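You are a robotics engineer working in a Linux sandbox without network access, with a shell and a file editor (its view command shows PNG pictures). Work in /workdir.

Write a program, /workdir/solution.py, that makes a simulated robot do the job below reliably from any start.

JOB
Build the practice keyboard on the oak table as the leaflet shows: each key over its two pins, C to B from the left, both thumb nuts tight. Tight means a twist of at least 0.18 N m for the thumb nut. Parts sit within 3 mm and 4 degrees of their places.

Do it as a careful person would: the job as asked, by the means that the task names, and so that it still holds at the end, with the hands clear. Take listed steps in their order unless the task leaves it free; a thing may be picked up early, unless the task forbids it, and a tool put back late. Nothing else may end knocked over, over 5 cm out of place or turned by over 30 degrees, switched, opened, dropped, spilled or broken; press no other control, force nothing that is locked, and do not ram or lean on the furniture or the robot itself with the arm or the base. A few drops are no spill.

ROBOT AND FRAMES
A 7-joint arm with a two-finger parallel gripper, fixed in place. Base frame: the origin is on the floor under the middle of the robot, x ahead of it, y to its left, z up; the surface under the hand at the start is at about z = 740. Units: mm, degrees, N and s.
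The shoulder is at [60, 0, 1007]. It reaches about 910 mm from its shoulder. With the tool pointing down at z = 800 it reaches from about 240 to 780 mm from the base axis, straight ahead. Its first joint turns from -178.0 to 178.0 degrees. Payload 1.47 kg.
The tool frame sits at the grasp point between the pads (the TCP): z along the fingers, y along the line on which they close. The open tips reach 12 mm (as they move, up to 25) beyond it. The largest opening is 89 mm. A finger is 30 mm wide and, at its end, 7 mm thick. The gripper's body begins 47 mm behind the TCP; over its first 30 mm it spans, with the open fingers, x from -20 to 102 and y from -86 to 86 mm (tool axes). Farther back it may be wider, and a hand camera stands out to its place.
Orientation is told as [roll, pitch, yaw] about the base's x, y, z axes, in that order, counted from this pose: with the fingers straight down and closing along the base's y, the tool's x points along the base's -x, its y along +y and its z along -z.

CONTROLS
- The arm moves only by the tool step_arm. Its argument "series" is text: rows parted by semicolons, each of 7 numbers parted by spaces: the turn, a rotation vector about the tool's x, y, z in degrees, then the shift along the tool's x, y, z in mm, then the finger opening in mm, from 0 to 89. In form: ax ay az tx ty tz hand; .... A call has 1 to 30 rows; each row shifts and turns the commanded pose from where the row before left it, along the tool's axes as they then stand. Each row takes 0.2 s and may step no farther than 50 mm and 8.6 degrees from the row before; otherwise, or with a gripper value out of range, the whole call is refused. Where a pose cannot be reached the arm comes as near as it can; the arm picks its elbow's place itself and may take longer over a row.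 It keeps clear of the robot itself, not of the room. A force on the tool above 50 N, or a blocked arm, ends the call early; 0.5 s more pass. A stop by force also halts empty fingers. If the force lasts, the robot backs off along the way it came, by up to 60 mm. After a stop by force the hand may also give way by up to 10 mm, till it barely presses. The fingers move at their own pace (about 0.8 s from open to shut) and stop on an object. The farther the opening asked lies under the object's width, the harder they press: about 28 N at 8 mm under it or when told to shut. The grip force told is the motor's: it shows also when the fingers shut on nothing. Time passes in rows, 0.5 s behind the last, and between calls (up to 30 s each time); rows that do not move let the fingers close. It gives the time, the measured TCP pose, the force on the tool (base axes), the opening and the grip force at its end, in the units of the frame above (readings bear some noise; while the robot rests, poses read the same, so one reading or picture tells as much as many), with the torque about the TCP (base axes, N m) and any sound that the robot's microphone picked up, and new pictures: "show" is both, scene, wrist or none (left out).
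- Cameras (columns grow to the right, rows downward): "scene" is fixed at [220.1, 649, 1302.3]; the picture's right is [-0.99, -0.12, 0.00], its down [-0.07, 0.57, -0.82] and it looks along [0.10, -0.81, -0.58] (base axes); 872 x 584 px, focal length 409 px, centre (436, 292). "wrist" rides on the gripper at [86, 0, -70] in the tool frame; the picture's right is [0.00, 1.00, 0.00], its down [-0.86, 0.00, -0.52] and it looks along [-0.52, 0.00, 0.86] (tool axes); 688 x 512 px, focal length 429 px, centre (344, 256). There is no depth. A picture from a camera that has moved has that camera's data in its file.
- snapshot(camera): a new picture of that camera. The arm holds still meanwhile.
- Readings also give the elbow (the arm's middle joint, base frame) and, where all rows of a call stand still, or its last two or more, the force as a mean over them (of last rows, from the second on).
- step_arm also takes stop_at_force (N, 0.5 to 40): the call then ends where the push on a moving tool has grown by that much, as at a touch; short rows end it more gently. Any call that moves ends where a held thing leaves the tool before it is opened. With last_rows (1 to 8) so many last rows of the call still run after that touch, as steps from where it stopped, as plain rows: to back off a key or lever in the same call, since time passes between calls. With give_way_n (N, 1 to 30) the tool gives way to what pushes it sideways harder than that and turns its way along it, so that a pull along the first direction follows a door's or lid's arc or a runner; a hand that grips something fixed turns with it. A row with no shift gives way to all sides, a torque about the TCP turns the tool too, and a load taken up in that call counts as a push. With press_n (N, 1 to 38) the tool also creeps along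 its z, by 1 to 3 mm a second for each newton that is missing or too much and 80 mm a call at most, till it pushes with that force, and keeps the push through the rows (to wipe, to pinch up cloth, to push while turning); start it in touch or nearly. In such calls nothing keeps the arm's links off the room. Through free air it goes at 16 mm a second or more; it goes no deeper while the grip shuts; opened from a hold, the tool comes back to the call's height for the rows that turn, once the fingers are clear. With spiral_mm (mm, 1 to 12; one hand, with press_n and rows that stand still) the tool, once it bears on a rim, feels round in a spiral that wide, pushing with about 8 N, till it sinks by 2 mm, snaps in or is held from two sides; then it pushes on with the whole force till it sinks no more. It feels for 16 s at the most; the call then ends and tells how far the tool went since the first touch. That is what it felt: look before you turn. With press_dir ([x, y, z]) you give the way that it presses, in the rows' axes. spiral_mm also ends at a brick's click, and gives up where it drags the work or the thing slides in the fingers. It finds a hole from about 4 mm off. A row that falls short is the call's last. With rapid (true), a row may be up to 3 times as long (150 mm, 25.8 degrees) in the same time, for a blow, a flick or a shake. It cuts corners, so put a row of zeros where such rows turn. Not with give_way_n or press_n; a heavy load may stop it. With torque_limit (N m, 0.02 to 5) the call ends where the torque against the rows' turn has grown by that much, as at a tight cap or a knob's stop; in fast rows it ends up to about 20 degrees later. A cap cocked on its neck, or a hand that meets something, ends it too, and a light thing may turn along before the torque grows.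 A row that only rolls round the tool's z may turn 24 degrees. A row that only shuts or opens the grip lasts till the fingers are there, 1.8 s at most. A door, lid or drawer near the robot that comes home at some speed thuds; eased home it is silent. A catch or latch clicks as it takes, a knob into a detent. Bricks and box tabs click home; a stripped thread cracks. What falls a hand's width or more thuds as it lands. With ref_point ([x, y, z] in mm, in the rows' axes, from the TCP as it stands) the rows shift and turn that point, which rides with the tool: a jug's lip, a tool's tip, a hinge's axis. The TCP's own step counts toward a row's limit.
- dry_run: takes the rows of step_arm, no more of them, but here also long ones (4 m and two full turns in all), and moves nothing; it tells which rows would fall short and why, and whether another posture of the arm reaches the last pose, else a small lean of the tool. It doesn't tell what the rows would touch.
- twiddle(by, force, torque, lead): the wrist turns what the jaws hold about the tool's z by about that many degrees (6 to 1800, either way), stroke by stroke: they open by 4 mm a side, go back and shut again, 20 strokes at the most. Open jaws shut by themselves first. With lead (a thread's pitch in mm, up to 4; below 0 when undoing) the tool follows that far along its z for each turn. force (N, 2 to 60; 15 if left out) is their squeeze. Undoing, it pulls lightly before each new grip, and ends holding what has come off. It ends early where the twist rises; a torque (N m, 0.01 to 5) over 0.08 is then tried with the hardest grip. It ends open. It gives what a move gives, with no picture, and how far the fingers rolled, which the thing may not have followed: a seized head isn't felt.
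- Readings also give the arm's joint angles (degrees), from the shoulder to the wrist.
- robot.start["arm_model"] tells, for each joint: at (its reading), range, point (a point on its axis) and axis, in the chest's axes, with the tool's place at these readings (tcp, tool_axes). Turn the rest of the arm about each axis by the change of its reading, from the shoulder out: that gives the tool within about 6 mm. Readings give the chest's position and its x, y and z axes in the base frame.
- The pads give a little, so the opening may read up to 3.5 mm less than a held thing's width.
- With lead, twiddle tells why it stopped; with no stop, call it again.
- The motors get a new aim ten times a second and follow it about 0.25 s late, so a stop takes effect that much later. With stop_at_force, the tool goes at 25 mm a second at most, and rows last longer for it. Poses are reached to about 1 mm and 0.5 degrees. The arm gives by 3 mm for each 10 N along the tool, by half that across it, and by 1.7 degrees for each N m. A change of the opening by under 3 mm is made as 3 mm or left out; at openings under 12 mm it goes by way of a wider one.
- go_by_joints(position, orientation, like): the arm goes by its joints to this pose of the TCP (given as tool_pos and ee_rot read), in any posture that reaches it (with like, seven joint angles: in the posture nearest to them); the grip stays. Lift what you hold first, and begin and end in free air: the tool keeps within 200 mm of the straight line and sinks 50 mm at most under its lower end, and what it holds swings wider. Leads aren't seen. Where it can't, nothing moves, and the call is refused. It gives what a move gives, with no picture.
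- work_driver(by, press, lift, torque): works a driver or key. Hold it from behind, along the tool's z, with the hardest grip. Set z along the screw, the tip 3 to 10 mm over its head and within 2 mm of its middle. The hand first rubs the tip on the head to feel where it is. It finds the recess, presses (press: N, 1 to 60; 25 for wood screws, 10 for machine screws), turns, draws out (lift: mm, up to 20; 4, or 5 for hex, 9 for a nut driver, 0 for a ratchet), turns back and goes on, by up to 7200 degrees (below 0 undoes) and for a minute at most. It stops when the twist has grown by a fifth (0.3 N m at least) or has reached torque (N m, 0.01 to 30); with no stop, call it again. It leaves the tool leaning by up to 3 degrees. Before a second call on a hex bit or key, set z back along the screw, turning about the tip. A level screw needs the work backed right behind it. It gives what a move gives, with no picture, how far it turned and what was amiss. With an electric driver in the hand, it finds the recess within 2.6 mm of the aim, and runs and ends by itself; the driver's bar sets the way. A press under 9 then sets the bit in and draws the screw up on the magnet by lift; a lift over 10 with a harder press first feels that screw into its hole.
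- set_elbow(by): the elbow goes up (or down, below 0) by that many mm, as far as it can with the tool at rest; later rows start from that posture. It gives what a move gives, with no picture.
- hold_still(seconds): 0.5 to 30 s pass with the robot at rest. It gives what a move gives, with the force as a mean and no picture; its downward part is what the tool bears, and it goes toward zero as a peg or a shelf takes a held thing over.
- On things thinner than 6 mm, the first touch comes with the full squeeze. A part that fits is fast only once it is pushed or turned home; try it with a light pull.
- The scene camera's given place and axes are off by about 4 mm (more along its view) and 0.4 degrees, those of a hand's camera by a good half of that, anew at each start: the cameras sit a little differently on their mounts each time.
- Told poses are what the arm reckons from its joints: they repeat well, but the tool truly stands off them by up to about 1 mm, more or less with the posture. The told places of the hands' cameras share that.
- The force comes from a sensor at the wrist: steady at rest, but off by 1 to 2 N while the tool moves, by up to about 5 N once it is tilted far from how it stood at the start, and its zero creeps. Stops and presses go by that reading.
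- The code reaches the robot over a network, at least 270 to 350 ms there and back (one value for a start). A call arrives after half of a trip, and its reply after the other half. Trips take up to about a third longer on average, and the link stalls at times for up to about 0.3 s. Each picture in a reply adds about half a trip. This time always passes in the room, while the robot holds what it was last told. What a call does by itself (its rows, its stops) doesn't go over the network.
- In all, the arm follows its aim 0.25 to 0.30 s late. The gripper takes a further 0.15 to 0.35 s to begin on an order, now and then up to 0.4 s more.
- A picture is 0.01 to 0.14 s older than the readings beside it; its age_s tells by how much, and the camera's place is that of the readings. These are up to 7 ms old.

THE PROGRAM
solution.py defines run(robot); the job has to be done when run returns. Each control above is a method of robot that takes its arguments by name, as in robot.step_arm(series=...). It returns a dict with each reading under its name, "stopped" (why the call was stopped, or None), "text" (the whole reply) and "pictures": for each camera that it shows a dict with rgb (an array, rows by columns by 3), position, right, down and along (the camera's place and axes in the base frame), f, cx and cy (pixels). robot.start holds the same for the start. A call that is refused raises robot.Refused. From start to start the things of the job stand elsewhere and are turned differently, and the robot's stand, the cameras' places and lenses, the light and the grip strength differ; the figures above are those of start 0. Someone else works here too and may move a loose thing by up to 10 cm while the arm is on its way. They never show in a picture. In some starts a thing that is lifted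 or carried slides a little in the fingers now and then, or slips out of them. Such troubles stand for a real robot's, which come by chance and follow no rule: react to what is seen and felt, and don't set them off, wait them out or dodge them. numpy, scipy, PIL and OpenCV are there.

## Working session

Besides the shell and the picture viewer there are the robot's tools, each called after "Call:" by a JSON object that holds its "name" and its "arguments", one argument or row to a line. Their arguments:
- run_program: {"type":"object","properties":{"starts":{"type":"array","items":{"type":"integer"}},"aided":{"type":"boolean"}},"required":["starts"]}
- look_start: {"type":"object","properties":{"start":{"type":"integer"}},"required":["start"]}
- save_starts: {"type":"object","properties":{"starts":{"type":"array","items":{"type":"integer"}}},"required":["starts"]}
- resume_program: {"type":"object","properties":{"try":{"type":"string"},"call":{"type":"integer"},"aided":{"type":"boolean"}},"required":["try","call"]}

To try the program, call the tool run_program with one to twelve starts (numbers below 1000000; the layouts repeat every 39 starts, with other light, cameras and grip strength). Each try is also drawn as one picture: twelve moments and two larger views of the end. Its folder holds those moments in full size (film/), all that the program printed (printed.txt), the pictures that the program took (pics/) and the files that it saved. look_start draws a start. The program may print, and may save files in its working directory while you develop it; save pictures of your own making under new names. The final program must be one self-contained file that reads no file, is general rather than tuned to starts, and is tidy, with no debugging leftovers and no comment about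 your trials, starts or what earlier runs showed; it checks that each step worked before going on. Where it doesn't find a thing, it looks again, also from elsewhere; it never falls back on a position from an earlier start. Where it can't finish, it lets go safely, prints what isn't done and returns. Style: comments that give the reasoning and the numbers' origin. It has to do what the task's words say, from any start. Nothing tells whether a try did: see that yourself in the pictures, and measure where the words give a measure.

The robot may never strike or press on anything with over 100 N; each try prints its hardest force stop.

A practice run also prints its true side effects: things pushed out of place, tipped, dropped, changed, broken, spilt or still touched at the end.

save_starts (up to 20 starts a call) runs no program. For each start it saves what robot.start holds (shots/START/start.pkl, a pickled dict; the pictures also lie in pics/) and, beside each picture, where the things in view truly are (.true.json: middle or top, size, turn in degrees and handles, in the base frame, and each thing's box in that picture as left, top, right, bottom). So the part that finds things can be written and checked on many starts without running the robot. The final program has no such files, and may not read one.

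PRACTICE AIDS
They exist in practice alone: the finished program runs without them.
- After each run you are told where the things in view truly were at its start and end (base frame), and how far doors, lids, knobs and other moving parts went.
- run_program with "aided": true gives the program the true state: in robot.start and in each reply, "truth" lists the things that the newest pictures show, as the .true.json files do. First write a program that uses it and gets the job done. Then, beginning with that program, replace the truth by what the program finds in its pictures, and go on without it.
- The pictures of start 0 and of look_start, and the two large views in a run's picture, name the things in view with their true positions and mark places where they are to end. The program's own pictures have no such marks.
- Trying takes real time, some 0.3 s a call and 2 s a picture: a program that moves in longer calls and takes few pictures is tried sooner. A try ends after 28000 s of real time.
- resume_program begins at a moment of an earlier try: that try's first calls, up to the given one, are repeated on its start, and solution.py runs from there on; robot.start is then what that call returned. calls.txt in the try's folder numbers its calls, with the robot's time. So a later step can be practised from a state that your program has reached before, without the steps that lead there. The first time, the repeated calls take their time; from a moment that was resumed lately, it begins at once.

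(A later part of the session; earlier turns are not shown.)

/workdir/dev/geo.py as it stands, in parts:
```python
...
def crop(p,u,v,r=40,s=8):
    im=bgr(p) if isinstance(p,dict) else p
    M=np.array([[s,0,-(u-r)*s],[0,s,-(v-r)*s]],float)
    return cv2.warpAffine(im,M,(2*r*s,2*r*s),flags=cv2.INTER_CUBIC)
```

Call:
{"name": "run_program", "arguments": {
  "starts": [141,142,143,144,145,146,147,148,149,150,151,152]
}}

```text
start 141: the program ran to its end; ended at 1250 s after 485 calls; force stops 0; side effects: none; picture: runs/056_start141/film.png
truly, at the start (base frame, mm): red dot key middle [481.0, 342.0, 749.0], turned -7.0 degrees; orange dot key middle [664.0, 300.0, 749.0], turned -2.0 degrees; yellow dot key middle [340.0, 380.0, 749.0], turned -1.0 degrees; green dot key middle [537.0, 326.0, 749.0], turned 0.0 degrees; blue dot key middle [382.0, 350.0, 749.0], turned 0.0 degrees; purple dot key middle [610.0, 326.0, 749.0], turned 2.0 degrees; pink dot key middle [423.0, 356.0, 749.0], turned -1.0 degrees; sharp key middle [316.0, -197.0, 755.0], turned -178.0 degrees; sharp key middle [353.0, -205.0, 755.0], turned -176.0 degrees; sharp key middle [403.0, -196.0, 755.0], turned -178.0 degrees; sharp key middle [437.0, -196.0, 755.0], turned 180.0 degrees; sharp key middle [482.0, -199.0, 755.0], turned -175.0 degrees; end block middle [537.0, -209.0, 756.0], turned 178.0 degrees; end block middle [666.0, -198.0, 756.0], turned -177.0 degrees; key rail middle [301.0, 64.0, 747.0], turned -86.0 degrees; thumb nut middle [304.0, -343.0, 747.0], turned 41.0 degrees
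truly, at the end (base frame, mm): red dot key middle [498.0, 141.0, 778.0], turned -90.0 degrees; orange dot key middle [498.0, 117.0, 778.0], turned -90.0 degrees; yellow dot key middle [498.0, 94.0, 778.0], turned -90.0 degrees; green dot key middle [498.0, 71.0, 778.0], turned -90.0 degrees; blue dot key middle [498.0, 47.0, 778.0], turned -90.0 degrees; purple dot key middle [498.0, 24.0, 778.0], turned -90.0 degrees; pink dot key middle [498.0, 0.0, 778.0], turned -90.0 degrees; sharp key middle [523.0, 131.0, 784.0], turned -90.0 degrees; sharp key middle [524.0, 104.0, 784.0], turned -90.0 degrees; sharp key middle [523.0, 62.0, 784.0], turned -91.0 degrees; sharp key middle [523.0, 35.0, 784.0], turned -91.0 degrees; sharp key middle [523.0, 8.0, 784.0], turned -90.0 degrees; end block middle [498.0, 168.0, 773.0], turned -90.0 degrees; end block middle [498.0, -27.0, 773.0], turned -90.0 degrees; key rail middle [507.0, 71.0, 796.0], turned -90.0 degrees; thumb nut middle [506.0, 168.0, 810.0], turned 86.0 degrees
The keyboard is built.

start 142: the program ran to its end; ended at 1121 s after 466 calls; force stops 0; side effects: none; picture: runs/056_start142/film.png
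truly, at the start (base frame, mm): red dot key middle [486.0, 399.0, 749.0], turned -174.0 degrees; orange dot key middle [660.0, 375.0, 749.0], turned 5.0 degrees; yellow dot key middle [297.0, 348.0, 749.0], turned 6.0 degrees; green dot key middle [539.0, 345.0, 749.0], turned 0.0 degrees; blue dot key middle [368.0, 393.0, 749.0], turned 8.0 degrees; purple dot key middle [581.0, 381.0, 749.0], turned -1.0 degrees; pink dot key middle [432.0, 347.0, 749.0], turned 1.0 degrees; sharp key middle [314.0, -174.0, 755.0], turned -180.0 degrees; sharp key middle [353.0, -165.0, 755.0], turned -179.0 degrees; sharp key middle [406.0, -219.0, 755.0], turned 173.0 degrees; sharp key middle [462.0, -185.0, 755.0], turned 179.0 degrees; sharp key middle [512.0, -195.0, 755.0], turned 180.0 degrees; end block middle [551.0, -230.0, 756.0], turned 179.0 degrees; end block middle [636.0, -202.0, 756.0], turned -166.0 degrees; key rail middle [308.0, 95.0, 747.0], turned -91.0 degrees; thumb nut middle [325.0, -313.0, 747.0], turned 76.0 degrees
truly, at the end (base frame, mm): red dot key middle [497.0, 140.0, 778.0], turned -90.0 degrees; orange dot key middle [497.0, 116.0, 778.0], turned -89.0 degrees; yellow dot key middle [498.0, 93.0, 778.0], turned -89.0 degrees; green dot key middle [497.0, 70.0, 778.0], turned -90.0 degrees; blue dot key middle [497.0, 46.0, 778.0], turned -90.0 degrees; purple dot key middle [497.0, 23.0, 778.0], turned -90.0 degrees; pink dot key middle [497.0, 0.0, 778.0], turned -90.0 degrees; sharp key middle [523.0, 131.0, 784.0], turned -89.0 degrees; sharp key middle [523.0, 102.0, 784.0], turned -90.0 degrees; sharp key middle [523.0, 61.0, 784.0], turned -90.0 degrees; sharp key middle [523.0, 35.0, 784.0], turned -90.0 degrees; sharp key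 middle [523.0, 7.0, 784.0], turned -90.0 degrees; end block middle [497.0, 167.0, 773.0], turned -90.0 degrees; end block middle [498.0, -28.0, 773.0], turned -90.0 degrees; key rail middle [507.0, 70.0, 796.0], turned -90.0 degrees; thumb nut middle [506.0, 168.0, 810.0], turned 123.0 degrees
The keyboard is built.

start 143: the program ran to its end; ended at 1275 s after 483 calls; force stops 0; side effects: none; picture: runs/056_start143/film.png
truly, at the start (base frame, mm): red dot key middle [487.0, 388.0, 749.0], turned 4.0 degrees; orange dot key middle [711.0, 477.0, 749.0], turned 177.0 degrees; yellow dot key middle [308.0, 392.0, 749.0], turned -12.0 degrees; green dot key middle [543.0, 400.0, 749.0], turned 0.0 degrees; blue dot key middle [379.0, 412.0, 749.0], turned -2.0 degrees; purple dot key middle [595.0, 430.0, 749.0], turned 4.0 degrees; pink dot key middle [429.0, 392.0, 749.0], turned 2.0 degrees; sharp key middle [283.0, -55.0, 755.0], turned -177.0 degrees; sharp key middle [334.0, -159.0, 755.0], turned 171.0 degrees; sharp key middle [401.0, -120.0, 755.0], turned 170.0 degrees; sharp key middle [452.0, -118.0, 755.0], turned 179.0 degrees; sharp key middle [498.0, -118.0, 755.0], turned -177.0 degrees; end block middle [548.0, -166.0, 756.0], turned -179.0 degrees; end block middle [625.0, -137.0, 756.0], turned 178.0 degrees; key rail middle [326.0, 123.0, 747.0], turned -89.0 degrees; thumb nut middle [358.0, -302.0, 747.0], turned 86.0 degrees
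truly, at the end (base frame, mm): red dot key middle [497.0, 191.0, 778.0], turned -90.0 degrees; orange dot key middle [497.0, 167.0, 778.0], turned -90.0 degrees; yellow dot key middle [498.0, 144.0, 778.0], turned -90.0 degrees; green dot key middle [498.0, 121.0, 778.0], turned -90.0 degrees; blue dot key middle [498.0, 97.0, 778.0], turned -90.0 degrees; purple dot key middle [498.0, 74.0, 778.0], turned -90.0 degrees; pink dot key middle [497.0, 50.0, 778.0], turned -90.0 degrees; sharp key middle [522.0, 182.0, 784.0], turned -91.0 degrees; sharp key middle [523.0, 154.0, 784.0], turned -90.0 degrees; sharp key middle [523.0, 112.0, 784.0], turned -91.0 degrees; sharp key middle [523.0, 86.0, 784.0], turned -91.0 degrees; sharp key middle [523.0, 59.0, 784.0], turned -90.0 degrees; end block middle [498.0, 219.0, 773.0], turned -90.0 degrees; end block middle [498.0, 23.0, 773.0], turned -90.0 degrees; key rail middle [507.0, 121.0, 796.0], turned -90.0 degrees; thumb nut middle [507.0, 23.0, 810.0], turned -28.0 degrees
The keyboard is built.

start 144: the program ran to its end; ended at 1165 s after 489 calls; force stops 0; side effects: none; picture: runs/056_start144/film.png
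truly, at the start (base frame, mm): red dot key middle [216.0, 597.0, 749.0], turned 49.0 degrees; orange dot key middle [338.0, 696.0, 749.0], turned 45.0 degrees; yellow dot key middle [111.0, 474.0, 749.0], turned 39.0 degrees; green dot key middle [271.0, 629.0, 749.0], turned 50.0 degrees; blue dot key middle [143.0, 536.0, 749.0], turned 43.0 degrees; purple dot key middle [311.0, 657.0, 749.0], turned 45.0 degrees; pink dot key middle [198.0, 544.0, 749.0], turned 45.0 degrees; sharp key middle [482.0, 106.0, 755.0], turned -131.0 degrees; sharp key middle [543.0, 129.0, 755.0], turned -136.0 degrees; sharp key middle [566.0, 157.0, 755.0], turned -131.0 degrees; sharp key middle [591.0, 196.0, 755.0], turned -135.0 degrees; sharp key middle [663.0, 206.0, 755.0], turned -135.0 degrees; end block middle [677.0, 252.0, 756.0], turned -138.0 degrees; end block middle [730.0, 325.0, 756.0], turned -128.0 degrees; key rail middle [301.0, 301.0, 747.0], turned -48.0 degrees; thumb nut middle [636.0, 10.0, 747.0], turned -7.0 degrees
truly, at the end (base frame, mm): red dot key middle [394.0, 451.0, 778.0], turned -45.0 degrees; orange dot key middle [411.0, 435.0, 778.0], turned -45.0 degrees; yellow dot key middle [428.0, 418.0, 778.0], turned -45.0 degrees; green dot key middle [444.0, 402.0, 778.0], turned -45.0 degrees; blue dot key middle [461.0, 385.0, 778.0], turned -45.0 degrees; purple dot key middle [478.0, 368.0, 778.0], turned -45.0 degrees; pink dot key middle [494.0, 352.0, 778.0], turned -45.0 degrees; sharp key middle [419.0, 462.0, 784.0], turned -45.0 degrees; sharp key middle [439.0, 442.0, 784.0], turned -44.0 degrees; sharp key middle [468.0, 413.0, 784.0], turned -45.0 degrees; sharp key middle [487.0, 394.0, 784.0], turned -45.0 degrees; sharp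 key middle [506.0, 375.0, 784.0], turned -45.0 degrees; end block middle [376.0, 471.0, 773.0], turned -45.0 degrees; end block middle [513.0, 333.0, 773.0], turned -45.0 degrees; key rail middle [451.0, 408.0, 796.0], turned -45.0 degrees; thumb nut middle [381.0, 477.0, 810.0], turned 22.0 degrees
The keyboard is built.

start 145: the program ran to its end; ended at 1327 s after 559 calls; force stops 0; side effects: none; picture: runs/056_start145/film.png
truly, at the start (base frame, mm): red dot key middle [486.0, 302.0, 749.0], turned -1.0 degrees; orange dot key middle [712.0, 361.0, 749.0], turned 154.0 degrees; yellow dot key middle [341.0, 354.0, 749.0], turned 0.0 degrees; green dot key middle [539.0, 295.0, 749.0], turned 0.0 degrees; blue dot key middle [380.0, 295.0, 749.0], turned 0.0 degrees; purple dot key middle [607.0, 308.0, 749.0], turned 4.0 degrees; pink dot key middle [444.0, 330.0, 749.0], turned 0.0 degrees; sharp key middle [319.0, -250.0, 755.0], turned 174.0 degrees; sharp key middle [365.0, -214.0, 755.0], turned -176.0 degrees; sharp key middle [406.0, -231.0, 755.0], turned -177.0 degrees; sharp key middle [450.0, -236.0, 755.0], turned 178.0 degrees; sharp key middle [497.0, -223.0, 755.0], turned 178.0 degrees; end block middle [546.0, -252.0, 756.0], turned -177.0 degrees; end block middle [598.0, -283.0, 756.0], turned 180.0 degrees; key rail middle [299.0, 80.0, 747.0], turned -80.0 degrees; thumb nut middle [381.0, -364.0, 747.0], turned 119.0 degrees
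truly, at the end (base frame, mm): red dot key middle [496.0, 90.0, 778.0], turned -90.0 degrees; orange dot key middle [497.0, 67.0, 778.0], turned -90.0 degrees; yellow dot key middle [497.0, 43.0, 778.0], turned -90.0 degrees; green dot key middle [498.0, 20.0, 778.0], turned -90.0 degrees; blue dot key middle [498.0, -3.0, 778.0], turned -90.0 degrees; purple dot key middle [498.0, -27.0, 778.0], turned -90.0 degrees; pink dot key middle [498.0, -51.0, 778.0], turned -90.0 degrees; sharp key middle [522.0, 82.0, 784.0], turned -90.0 degrees; sharp key middle [523.0, 53.0, 784.0], turned -90.0 degrees; sharp key middle [523.0, 12.0, 784.0], turned -90.0 degrees; sharp key middle [523.0, -15.0, 784.0], turned -90.0 degrees; sharp key middle [523.0, -42.0, 784.0], turned -90.0 degrees; end block middle [497.0, 118.0, 773.0], turned -90.0 degrees; end block middle [498.0, -78.0, 773.0], turned -90.0 degrees; key rail middle [506.0, 21.0, 796.0], turned -90.0 degrees; thumb nut middle [506.0, 118.0, 810.0], turned 155.0 degrees
The keyboard is built.

start 146: the program ran to its end; ended at 1156 s after 471 calls; force stops 0; side effects: none; picture: runs/056_start146/film.png
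truly, at the start (base frame, mm): red dot key middle [487.0, 423.0, 749.0], turned 4.0 degrees; orange dot key middle [771.0, 391.0, 749.0], turned 99.0 degrees; yellow dot key middle [315.0, 382.0, 749.0], turned 4.0 degrees; green dot key middle [539.0, 395.0, 749.0], turned 0.0 degrees; blue dot key middle [370.0, 389.0, 749.0], turned 5.0 degrees; purple dot key middle [602.0, 377.0, 749.0], turned -7.0 degrees; pink dot key middle [432.0, 397.0, 749.0], turned -3.0 degrees; sharp key middle [323.0, -131.0, 755.0], turned 178.0 degrees; sharp key middle [363.0, -126.0, 755.0], turned -180.0 degrees; sharp key middle [396.0, -108.0, 755.0], turned 180.0 degrees; sharp key middle [453.0, -109.0, 755.0], turned -176.0 degrees; sharp key middle [492.0, -126.0, 755.0], turned -180.0 degrees; end block middle [537.0, -138.0, 756.0], turned 178.0 degrees; end block middle [623.0, -135.0, 756.0], turned -176.0 degrees; key rail middle [298.0, 122.0, 747.0], turned -91.0 degrees; thumb nut middle [330.0, -287.0, 747.0], turned 37.0 degrees
truly, at the end (base frame, mm): red dot key middle [497.0, 190.0, 778.0], turned -90.0 degrees; orange dot key middle [497.0, 167.0, 778.0], turned -90.0 degrees; yellow dot key middle [498.0, 143.0, 778.0], turned -90.0 degrees; green dot key middle [497.0, 120.0, 778.0], turned -90.0 degrees; blue dot key middle [497.0, 96.0, 778.0], turned -90.0 degrees; purple dot key middle [498.0, 73.0, 778.0], turned -90.0 degrees; pink dot key middle [498.0, 49.0, 778.0], turned -90.0 degrees; sharp key middle [522.0, 181.0, 784.0], turned -89.0 degrees; sharp key middle [524.0, 153.0, 784.0], turned -89.0 degrees; sharp key middle [523.0, 112.0, 784.0], turned -90.0 degrees; sharp key middle [523.0, 85.0, 784.0], turned -90.0 degrees; sharp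 key middle [523.0, 58.0, 784.0], turned -90.0 degrees; end block middle [497.0, 217.0, 773.0], turned -90.0 degrees; end block middle [498.0, 22.0, 773.0], turned -90.0 degrees; key rail middle [507.0, 120.0, 796.0], turned -90.0 degrees; thumb nut middle [506.0, 218.0, 810.0], turned 87.0 degrees
The keyboard is built.

start 147: the program ran to its end; ended at 1148 s after 495 calls; force stops 0; side effects: none; picture: runs/056_start147/film.png
truly, at the start (base frame, mm): red dot key middle [490.0, 286.0, 749.0], turned -2.0 degrees; orange dot key middle [651.0, 298.0, 749.0], turned -13.0 degrees; yellow dot key middle [334.0, 283.0, 749.0], turned 4.0 degrees; green dot key middle [538.0, 301.0, 749.0], turned 0.0 degrees; blue dot key middle [380.0, 295.0, 749.0], turned 0.0 degrees; purple dot key middle [584.0, 295.0, 749.0], turned 0.0 degrees; pink dot key middle [429.0, 286.0, 749.0], turned 2.0 degrees; sharp key middle [324.0, -224.0, 755.0], turned -7.0 degrees; sharp key middle [367.0, -236.0, 755.0], turned -180.0 degrees; sharp key middle [402.0, -221.0, 755.0], turned -180.0 degrees; sharp key middle [455.0, -211.0, 755.0], turned 175.0 degrees; sharp key middle [502.0, -217.0, 755.0], turned -175.0 degrees; end block middle [547.0, -254.0, 756.0], turned -180.0 degrees; end block middle [735.0, -245.0, 756.0], turned 127.0 degrees; key rail middle [322.0, 25.0, 747.0], turned -82.0 degrees; thumb nut middle [323.0, -386.0, 747.0], turned 82.0 degrees
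truly, at the end (base frame, mm): red dot key middle [497.0, 90.0, 778.0], turned -90.0 degrees; orange dot key middle [498.0, 67.0, 778.0], turned -90.0 degrees; yellow dot key middle [498.0, 43.0, 778.0], turned -90.0 degrees; green dot key middle [498.0, 20.0, 778.0], turned -90.0 degrees; blue dot key middle [498.0, -4.0, 778.0], turned -90.0 degrees; purple dot key middle [498.0, -27.0, 778.0], turned -90.0 degrees; pink dot key middle [498.0, -50.0, 778.0], turned -90.0 degrees; sharp key middle [523.0, 81.0, 784.0], turned -90.0 degrees; sharp key middle [523.0, 53.0, 784.0], turned -90.0 degrees; sharp key middle [523.0, 12.0, 784.0], turned -90.0 degrees; sharp key middle [523.0, -15.0, 784.0], turned -90.0 degrees; sharp key middle [523.0, -42.0, 784.0], turned -90.0 degrees; end block middle [498.0, 118.0, 773.0], turned -90.0 degrees; end block middle [498.0, -78.0, 773.0], turned -90.0 degrees; key rail middle [507.0, 21.0, 796.0], turned -90.0 degrees; thumb nut middle [507.0, 118.0, 810.0], turned 126.0 degrees
The keyboard is built.

start 148: the program ran to its end; ended at 1121 s after 472 calls; force stops 0; side effects: none; picture: runs/056_start148/film.png
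truly, at the start (base frame, mm): red dot key middle [426.0, 176.0, 749.0], turned 1.0 degrees; orange dot key middle [602.0, 242.0, 749.0], turned 8.0 degrees; yellow dot key middle [267.0, 251.0, 749.0], turned -5.0 degrees; green dot key middle [491.0, 191.0, 749.0], turned 0.0 degrees; blue dot key middle [328.0, 180.0, 749.0], turned 1.0 degrees; purple dot key middle [534.0, 195.0, 749.0], turned 0.0 degrees; pink dot key middle [375.0, 187.0, 749.0], turned -4.0 degrees; sharp key middle [268.0, -323.0, 755.0], turned 174.0 degrees; sharp key middle [313.0, -326.0, 755.0], turned -180.0 degrees; sharp key middle [359.0, -360.0, 755.0], turned 176.0 degrees; sharp key middle [396.0, -329.0, 755.0], turned 179.0 degrees; sharp key middle [437.0, -319.0, 755.0], turned 177.0 degrees; end block middle [488.0, -356.0, 756.0], turned -178.0 degrees; end block middle [605.0, -358.0, 756.0], turned -177.0 degrees; key rail middle [279.0, -58.0, 747.0], turned -88.0 degrees; thumb nut middle [303.0, -486.0, 747.0], turned -27.0 degrees
truly, at the end (base frame, mm): red dot key middle [447.0, -9.0, 778.0], turned -90.0 degrees; orange dot key middle [448.0, -33.0, 778.0], turned -90.0 degrees; yellow dot key middle [448.0, -56.0, 778.0], turned -90.0 degrees; green dot key middle [447.0, -79.0, 778.0], turned -90.0 degrees; blue dot key middle [448.0, -103.0, 778.0], turned -90.0 degrees; purple dot key middle [448.0, -127.0, 778.0], turned -90.0 degrees; pink dot key middle [448.0, -151.0, 778.0], turned -90.0 degrees; sharp key middle [473.0, -18.0, 784.0], turned -90.0 degrees; sharp key middle [473.0, -47.0, 784.0], turned -90.0 degrees; sharp key middle [473.0, -88.0, 784.0], turned -90.0 degrees; sharp key middle [473.0, -115.0, 784.0], turned -91.0 degrees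; sharp key middle [473.0, -142.0, 784.0], turned -90.0 degrees; end block middle [448.0, 18.0, 773.0], turned -90.0 degrees; end block middle [448.0, -178.0, 773.0], turned -90.0 degrees; key rail middle [456.0, -80.0, 796.0], turned -90.0 degrees; thumb nut middle [456.0, 18.0, 810.0], turned 15.0 degrees
The keyboard is built.

start 149: the program ran to its end; ended at 1181 s after 470 calls; force stops 0; side effects: none; picture: runs/056_start149/film.png
truly, at the start (base frame, mm): red dot key middle [490.0, 231.0, 749.0], turned 3.0 degrees; orange dot key middle [663.0, 274.0, 749.0], turned 0.0 degrees; yellow dot key middle [330.0, 233.0, 749.0], turned -5.0 degrees; green dot key middle [538.0, 242.0, 749.0], turned 0.0 degrees; blue dot key middle [380.0, 245.0, 749.0], turned 0.0 degrees; purple dot key middle [594.0, 269.0, 749.0], turned -7.0 degrees; pink dot key middle [425.0, 245.0, 749.0], turned 0.0 degrees; sharp key middle [323.0, -281.0, 755.0], turned -176.0 degrees; sharp key middle [365.0, -268.0, 755.0], turned 178.0 degrees; sharp key middle [413.0, -294.0, 755.0], turned 179.0 degrees; sharp key middle [447.0, -266.0, 755.0], turned -178.0 degrees; sharp key middle [491.0, -317.0, 755.0], turned 177.0 degrees; end block middle [552.0, -323.0, 756.0], turned -176.0 degrees; end block middle [633.0, -318.0, 756.0], turned -174.0 degrees; key rail middle [307.0, -37.0, 747.0], turned -90.0 degrees; thumb nut middle [357.0, -440.0, 747.0], turned 86.0 degrees
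truly, at the end (base frame, mm): red dot key middle [498.0, 41.0, 778.0], turned -90.0 degrees; orange dot key middle [498.0, 17.0, 778.0], turned -90.0 degrees; yellow dot key middle [497.0, -6.0, 778.0], turned -90.0 degrees; green dot key middle [497.0, -29.0, 778.0], turned -90.0 degrees; blue dot key middle [497.0, -53.0, 778.0], turned -90.0 degrees; purple dot key middle [497.0, -76.0, 778.0], turned -90.0 degrees; pink dot key middle [497.0, -100.0, 778.0], turned -90.0 degrees; sharp key middle [522.0, 31.0, 784.0], turned -90.0 degrees; sharp key middle [522.0, 3.0, 784.0], turned -90.0 degrees; sharp key middle [523.0, -38.0, 784.0], turned -91.0 degrees; sharp key middle [523.0, -65.0, 784.0], turned -91.0 degrees; sharp key middle [523.0, -92.0, 784.0], turned -90.0 degrees; end block middle [498.0, 68.0, 773.0], turned -90.0 degrees; end block middle [498.0, -128.0, 773.0], turned -89.0 degrees; key rail middle [506.0, -30.0, 796.0], turned -90.0 degrees; thumb nut middle [506.0, 68.0, 810.0], turned 123.0 degrees
The keyboard is built.

start 150: the program ran to its end; ended at 1463 s after 677 calls; force stops 0; side effects: none; picture: runs/056_start150/film.png
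truly, at the start (base frame, mm): red dot key middle [235.0, 568.0, 749.0], turned -134.0 degrees; orange dot key middle [355.0, 789.0, 749.0], turned -144.0 degrees; yellow dot key middle [170.0, 425.0, 749.0], turned 43.0 degrees; green dot key middle [307.0, 570.0, 749.0], turned 48.0 degrees; blue dot key middle [180.0, 490.0, 749.0], turned 47.0 degrees; purple dot key middle [341.0, 649.0, 749.0], turned 57.0 degrees; pink dot key middle [243.0, 491.0, 749.0], turned 45.0 degrees; sharp key middle [560.0, 37.0, 755.0], turned -135.0 degrees; sharp key middle [549.0, 108.0, 755.0], turned -138.0 degrees; sharp key middle [587.0, 135.0, 755.0], turned -141.0 degrees; sharp key middle [627.0, 167.0, 755.0], turned -135.0 degrees; sharp key middle [640.0, 196.0, 755.0], turned -136.0 degrees; end block middle [713.0, 184.0, 756.0], turned -136.0 degrees; end block middle [839.0, 384.0, 756.0], turned 147.0 degrees; key rail middle [380.0, 217.0, 747.0], turned -46.0 degrees; thumb nut middle [629.0, -80.0, 747.0], turned -134.0 degrees
truly, at the end (base frame, mm): red dot key middle [430.0, 416.0, 778.0], turned -45.0 degrees; orange dot key middle [447.0, 400.0, 778.0], turned -45.0 degrees; yellow dot key middle [463.0, 383.0, 778.0], turned -45.0 degrees; green dot key middle [479.0, 366.0, 778.0], turned -45.0 degrees; blue dot key middle [495.0, 350.0, 778.0], turned -46.0 degrees; purple dot key middle [513.0, 333.0, 778.0], turned -45.0 degrees; pink dot key middle [529.0, 316.0, 778.0], turned -45.0 degrees; sharp key middle [474.0, 407.0, 784.0], turned -45.0 degrees; sharp key middle [454.0, 427.0, 784.0], turned -46.0 degrees; sharp key middle [503.0, 378.0, 784.0], turned -46.0 degrees; sharp key middle [522.0, 359.0, 784.0], turned -46.0 degrees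; sharp key middle [541.0, 340.0, 784.0], turned -45.0 degrees; end block middle [410.0, 436.0, 773.0], turned -45.0 degrees; end block middle [549.0, 297.0, 773.0], turned -45.0 degrees; key rail middle [486.0, 372.0, 796.0], turned -45.0 degrees; thumb nut middle [417.0, 441.0, 810.0], turned -94.0 degrees
The keyboard is built.

start 151: the program ran to its end; ended at 1079 s after 448 calls; force stops 0; side effects: none; picture: runs/056_start151/film.png
truly, at the start (base frame, mm): red dot key middle [489.0, 371.0, 749.0], turned 176.0 degrees; orange dot key middle [632.0, 303.0, 749.0], turned 2.0 degrees; yellow dot key middle [323.0, 324.0, 749.0], turned 0.0 degrees; green dot key middle [539.0, 295.0, 749.0], turned 0.0 degrees; blue dot key middle [369.0, 288.0, 749.0], turned 0.0 degrees; purple dot key middle [584.0, 296.0, 749.0], turned 2.0 degrees; pink dot key middle [420.0, 294.0, 749.0], turned 1.0 degrees; sharp key middle [304.0, -211.0, 755.0], turned 177.0 degrees; sharp key middle [349.0, -216.0, 755.0], turned -177.0 degrees; sharp key middle [403.0, -252.0, 755.0], turned 177.0 degrees; sharp key middle [443.0, -213.0, 755.0], turned -177.0 degrees; sharp key middle [496.0, -210.0, 755.0], turned 179.0 degrees; end block middle [540.0, -247.0, 756.0], turned 178.0 degrees; end block middle [622.0, -246.0, 756.0], turned -178.0 degrees; key rail middle [331.0, 19.0, 747.0], turned -90.0 degrees; thumb nut middle [356.0, -395.0, 747.0], turned -101.0 degrees
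truly, at the end (base frame, mm): red dot key middle [498.0, 91.0, 778.0], turned -90.0 degrees; orange dot key middle [498.0, 68.0, 778.0], turned -90.0 degrees; yellow dot key middle [497.0, 44.0, 778.0], turned -90.0 degrees; green dot key middle [498.0, 21.0, 778.0], turned -90.0 degrees; blue dot key middle [498.0, -2.0, 778.0], turned -90.0 degrees; purple dot key middle [498.0, -26.0, 778.0], turned -90.0 degrees; pink dot key middle [498.0, -50.0, 778.0], turned -90.0 degrees; sharp key middle [522.0, 82.0, 784.0], turned -90.0 degrees; sharp key middle [523.0, 54.0, 784.0], turned -90.0 degrees; sharp key middle [523.0, 13.0, 784.0], turned -91.0 degrees; sharp key middle [523.0, -14.0, 784.0], turned -91.0 degrees; sharp key middle [523.0, -41.0, 784.0], turned -90.0 degrees; end block middle [498.0, 119.0, 773.0], turned -90.0 degrees; end block middle [498.0, -77.0, 773.0], turned -90.0 degrees; key rail middle [506.0, 21.0, 796.0], turned -90.0 degrees; thumb nut middle [506.0, 118.0, 810.0], turned -57.0 degrees
The keyboard is built.

start 152: the program ran to its end; ended at 1135 s after 495 calls; force stops 0; side effects: none; picture: runs/056_start152/film.png
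truly, at the start (base frame, mm): red dot key middle [489.0, 186.0, 749.0], turned -2.0 degrees; orange dot key middle [641.0, 186.0, 749.0], turned -1.0 degrees; yellow dot key middle [322.0, 178.0, 749.0], turned 9.0 degrees; green dot key middle [541.0, 221.0, 749.0], turned 2.0 degrees; blue dot key middle [380.0, 195.0, 749.0], turned 0.0 degrees; purple dot key middle [590.0, 211.0, 749.0], turned 2.0 degrees; pink dot key middle [435.0, 181.0, 749.0], turned -2.0 degrees; sharp key middle [310.0, -312.0, 755.0], turned 174.0 degrees; sharp key middle [358.0, -347.0, 755.0], turned -180.0 degrees; sharp key middle [398.0, -337.0, 755.0], turned -178.0 degrees; sharp key middle [436.0, -316.0, 755.0], turned -176.0 degrees; sharp key middle [483.0, -312.0, 755.0], turned -180.0 degrees; end block middle [538.0, -381.0, 756.0], turned -177.0 degrees; end block middle [738.0, -403.0, 756.0], turned -96.0 degrees; key rail middle [319.0, -85.0, 747.0], turned -88.0 degrees; thumb nut middle [358.0, -488.0, 747.0], turned -118.0 degrees
truly, at the end (base frame, mm): red dot key middle [498.0, -10.0, 778.0], turned -90.0 degrees; orange dot key middle [498.0, -33.0, 778.0], turned -90.0 degrees; yellow dot key middle [498.0, -56.0, 778.0], turned -90.0 degrees; green dot key middle [498.0, -80.0, 778.0], turned -90.0 degrees; blue dot key middle [498.0, -103.0, 778.0], turned -90.0 degrees; purple dot key middle [498.0, -127.0, 778.0], turned -90.0 degrees; pink dot key middle [499.0, -151.0, 778.0], turned -90.0 degrees; sharp key middle [523.0, -19.0, 784.0], turned -90.0 degrees; sharp key middle [523.0, -47.0, 784.0], turned -90.0 degrees; sharp key middle [523.0, -88.0, 784.0], turned -90.0 degrees; sharp key middle [524.0, -115.0, 784.0], turned -91.0 degrees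; sharp key middle [524.0, -142.0, 784.0], turned -90.0 degrees; end block middle [498.0, 18.0, 773.0], turned -90.0 degrees; end block middle [499.0, -178.0, 773.0], turned -90.0 degrees; key rail middle [507.0, -79.0, 796.0], turned -90.0 degrees; thumb nut middle [507.0, 18.0, 810.0], turned -80.0 degrees
The keyboard is built.
```

```bash
cd /workdir; ls runs/056_start141 runs/056_start141/film; tail -12 runs/056_start141/calls.txt | cut -c1-250; python -c "
from PIL import Image;print(Image.open('runs/056_start141/film.png').size)"
```

```text
runs/056_start141:
calls.txt
film
film.png
pics
printed.txt
solution.py

runs/056_start141/film:
00_0s.png
01_39s.png
02_80s.png
03_133s.png
04_187s.png
05_261s.png
06_362s.png
07_497s.png
08_649s.png
09_867s.png
10_1065s.png
11_1250s.png
473 1197.4 s twiddle
474 1198.8 s step_arm
475 1234.3 s twiddle
476 1235.8 s step_arm
477 1237.9 s step_arm
478 1238.9 s step_arm
479 1242.3 s step_arm
480 1243.5 s step_arm
481 1244.6 s step_arm
482 1246.5 s step_arm
483 1247.6 s step_arm
484 1249.6 s step_arm
(1280, 1000)
```

View /workdir/runs/056_start150/film.png

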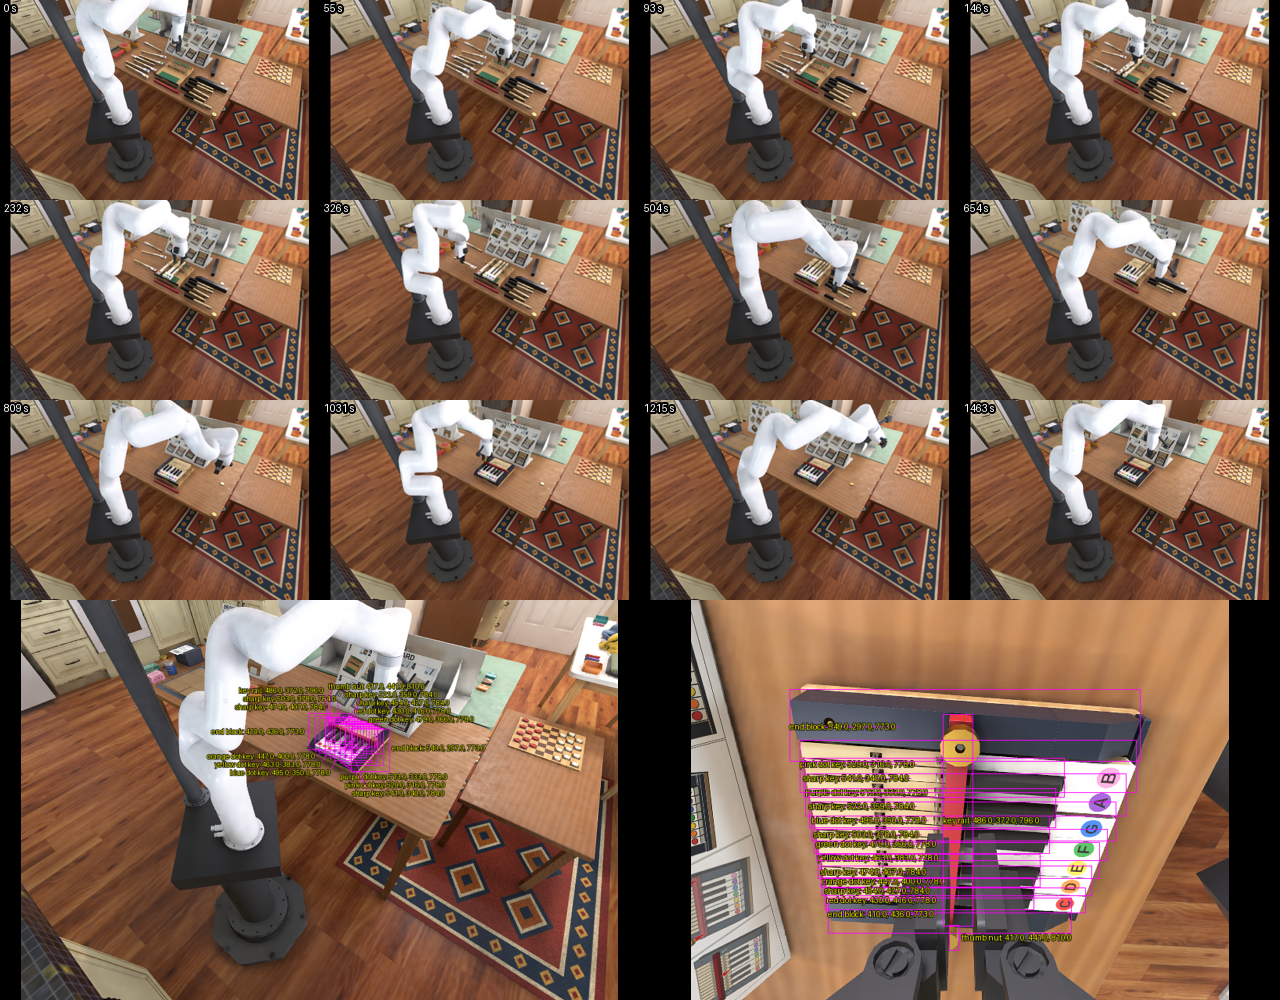

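```bash
cd /workdir; python - <<'E'
from PIL import Image,ImageDraw
M=Image.new('RGB',(4*430,3*320))
for k,s in enumerate(range(141,153)):
    im=Image.open(f'runs/056_start{s}/film.png').crop((690,600,1230,1000)).resize((430,320))
    ImageDraw.Draw(im).text((4,4),str(s),fill='white');M.paste(im,(k%4*430,k//4*320))
M.save('view/ends056.png')
E
for s in $(seq 141 152); do echo "$s: $(cat runs/056_start$s/printed.txt | tr '\n' ' ') twiddles $(grep -c twiddle runs/056_start$s/calls.txt) snapshots $(grep -c snapshot runs/056_start$s/calls.txt)"; done; cmp solution.py runs/056_start141/solution.py && echo same
```

```text
141: The keyboard is built.  twiddles 8 snapshots 84
142: The keyboard is built.  twiddles 6 snapshots 82
143: The keyboard is built.  twiddles 7 snapshots 83
144: The keyboard is built.  twiddles 6 snapshots 87
145: The keyboard is built.  twiddles 6 snapshots 104
146: The keyboard is built.  twiddles 6 snapshots 82
147: The keyboard is built.  twiddles 6 snapshots 86
148: The keyboard is built.  twiddles 6 snapshots 84
149: The keyboard is built.  twiddles 7 snapshots 82
150: The keyboard is built.  twiddles 6 snapshots 141
151: The keyboard is built.  twiddles 6 snapshots 77
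152: The keyboard is built.  twiddles 6 snapshots 88
same
```

View /workdir/view/ends056.png

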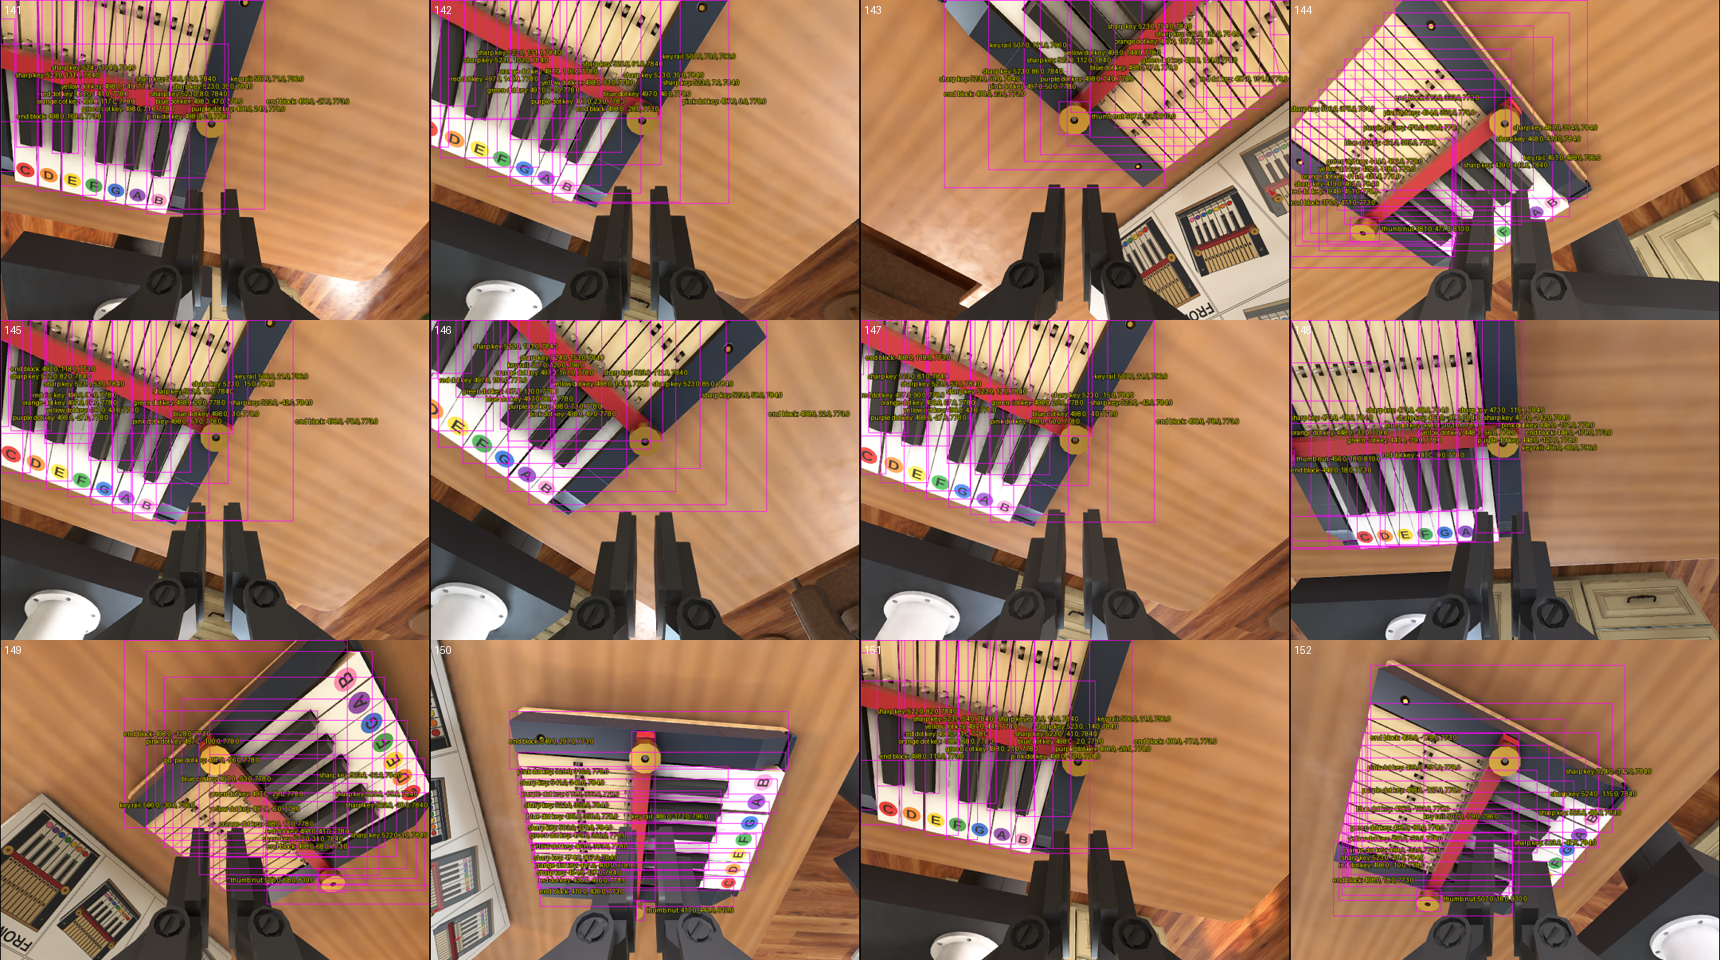

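```bash
cd /workdir; ls runs/056_start143/film | tail -1; python - <<'E'
from PIL import Image
import glob
f=sorted(glob.glob('runs/056_start143/film/*.png'))[-1];im=Image.open(f);print(im.size)
p=sorted(glob.glob('runs/056_start143/pics/*wrist.png'))[-1];w=Image.open(p);print(p)
M=Image.new('RGB',(im.width+w.width,max(im.height,w.height)));M.paste(im,(0,0));M.paste(w,(im.width,0));M.save('view/end143.png')
E
```

```text
11_1275s.png
(640, 400)
runs/056_start143/pics/519_wrist.png
```

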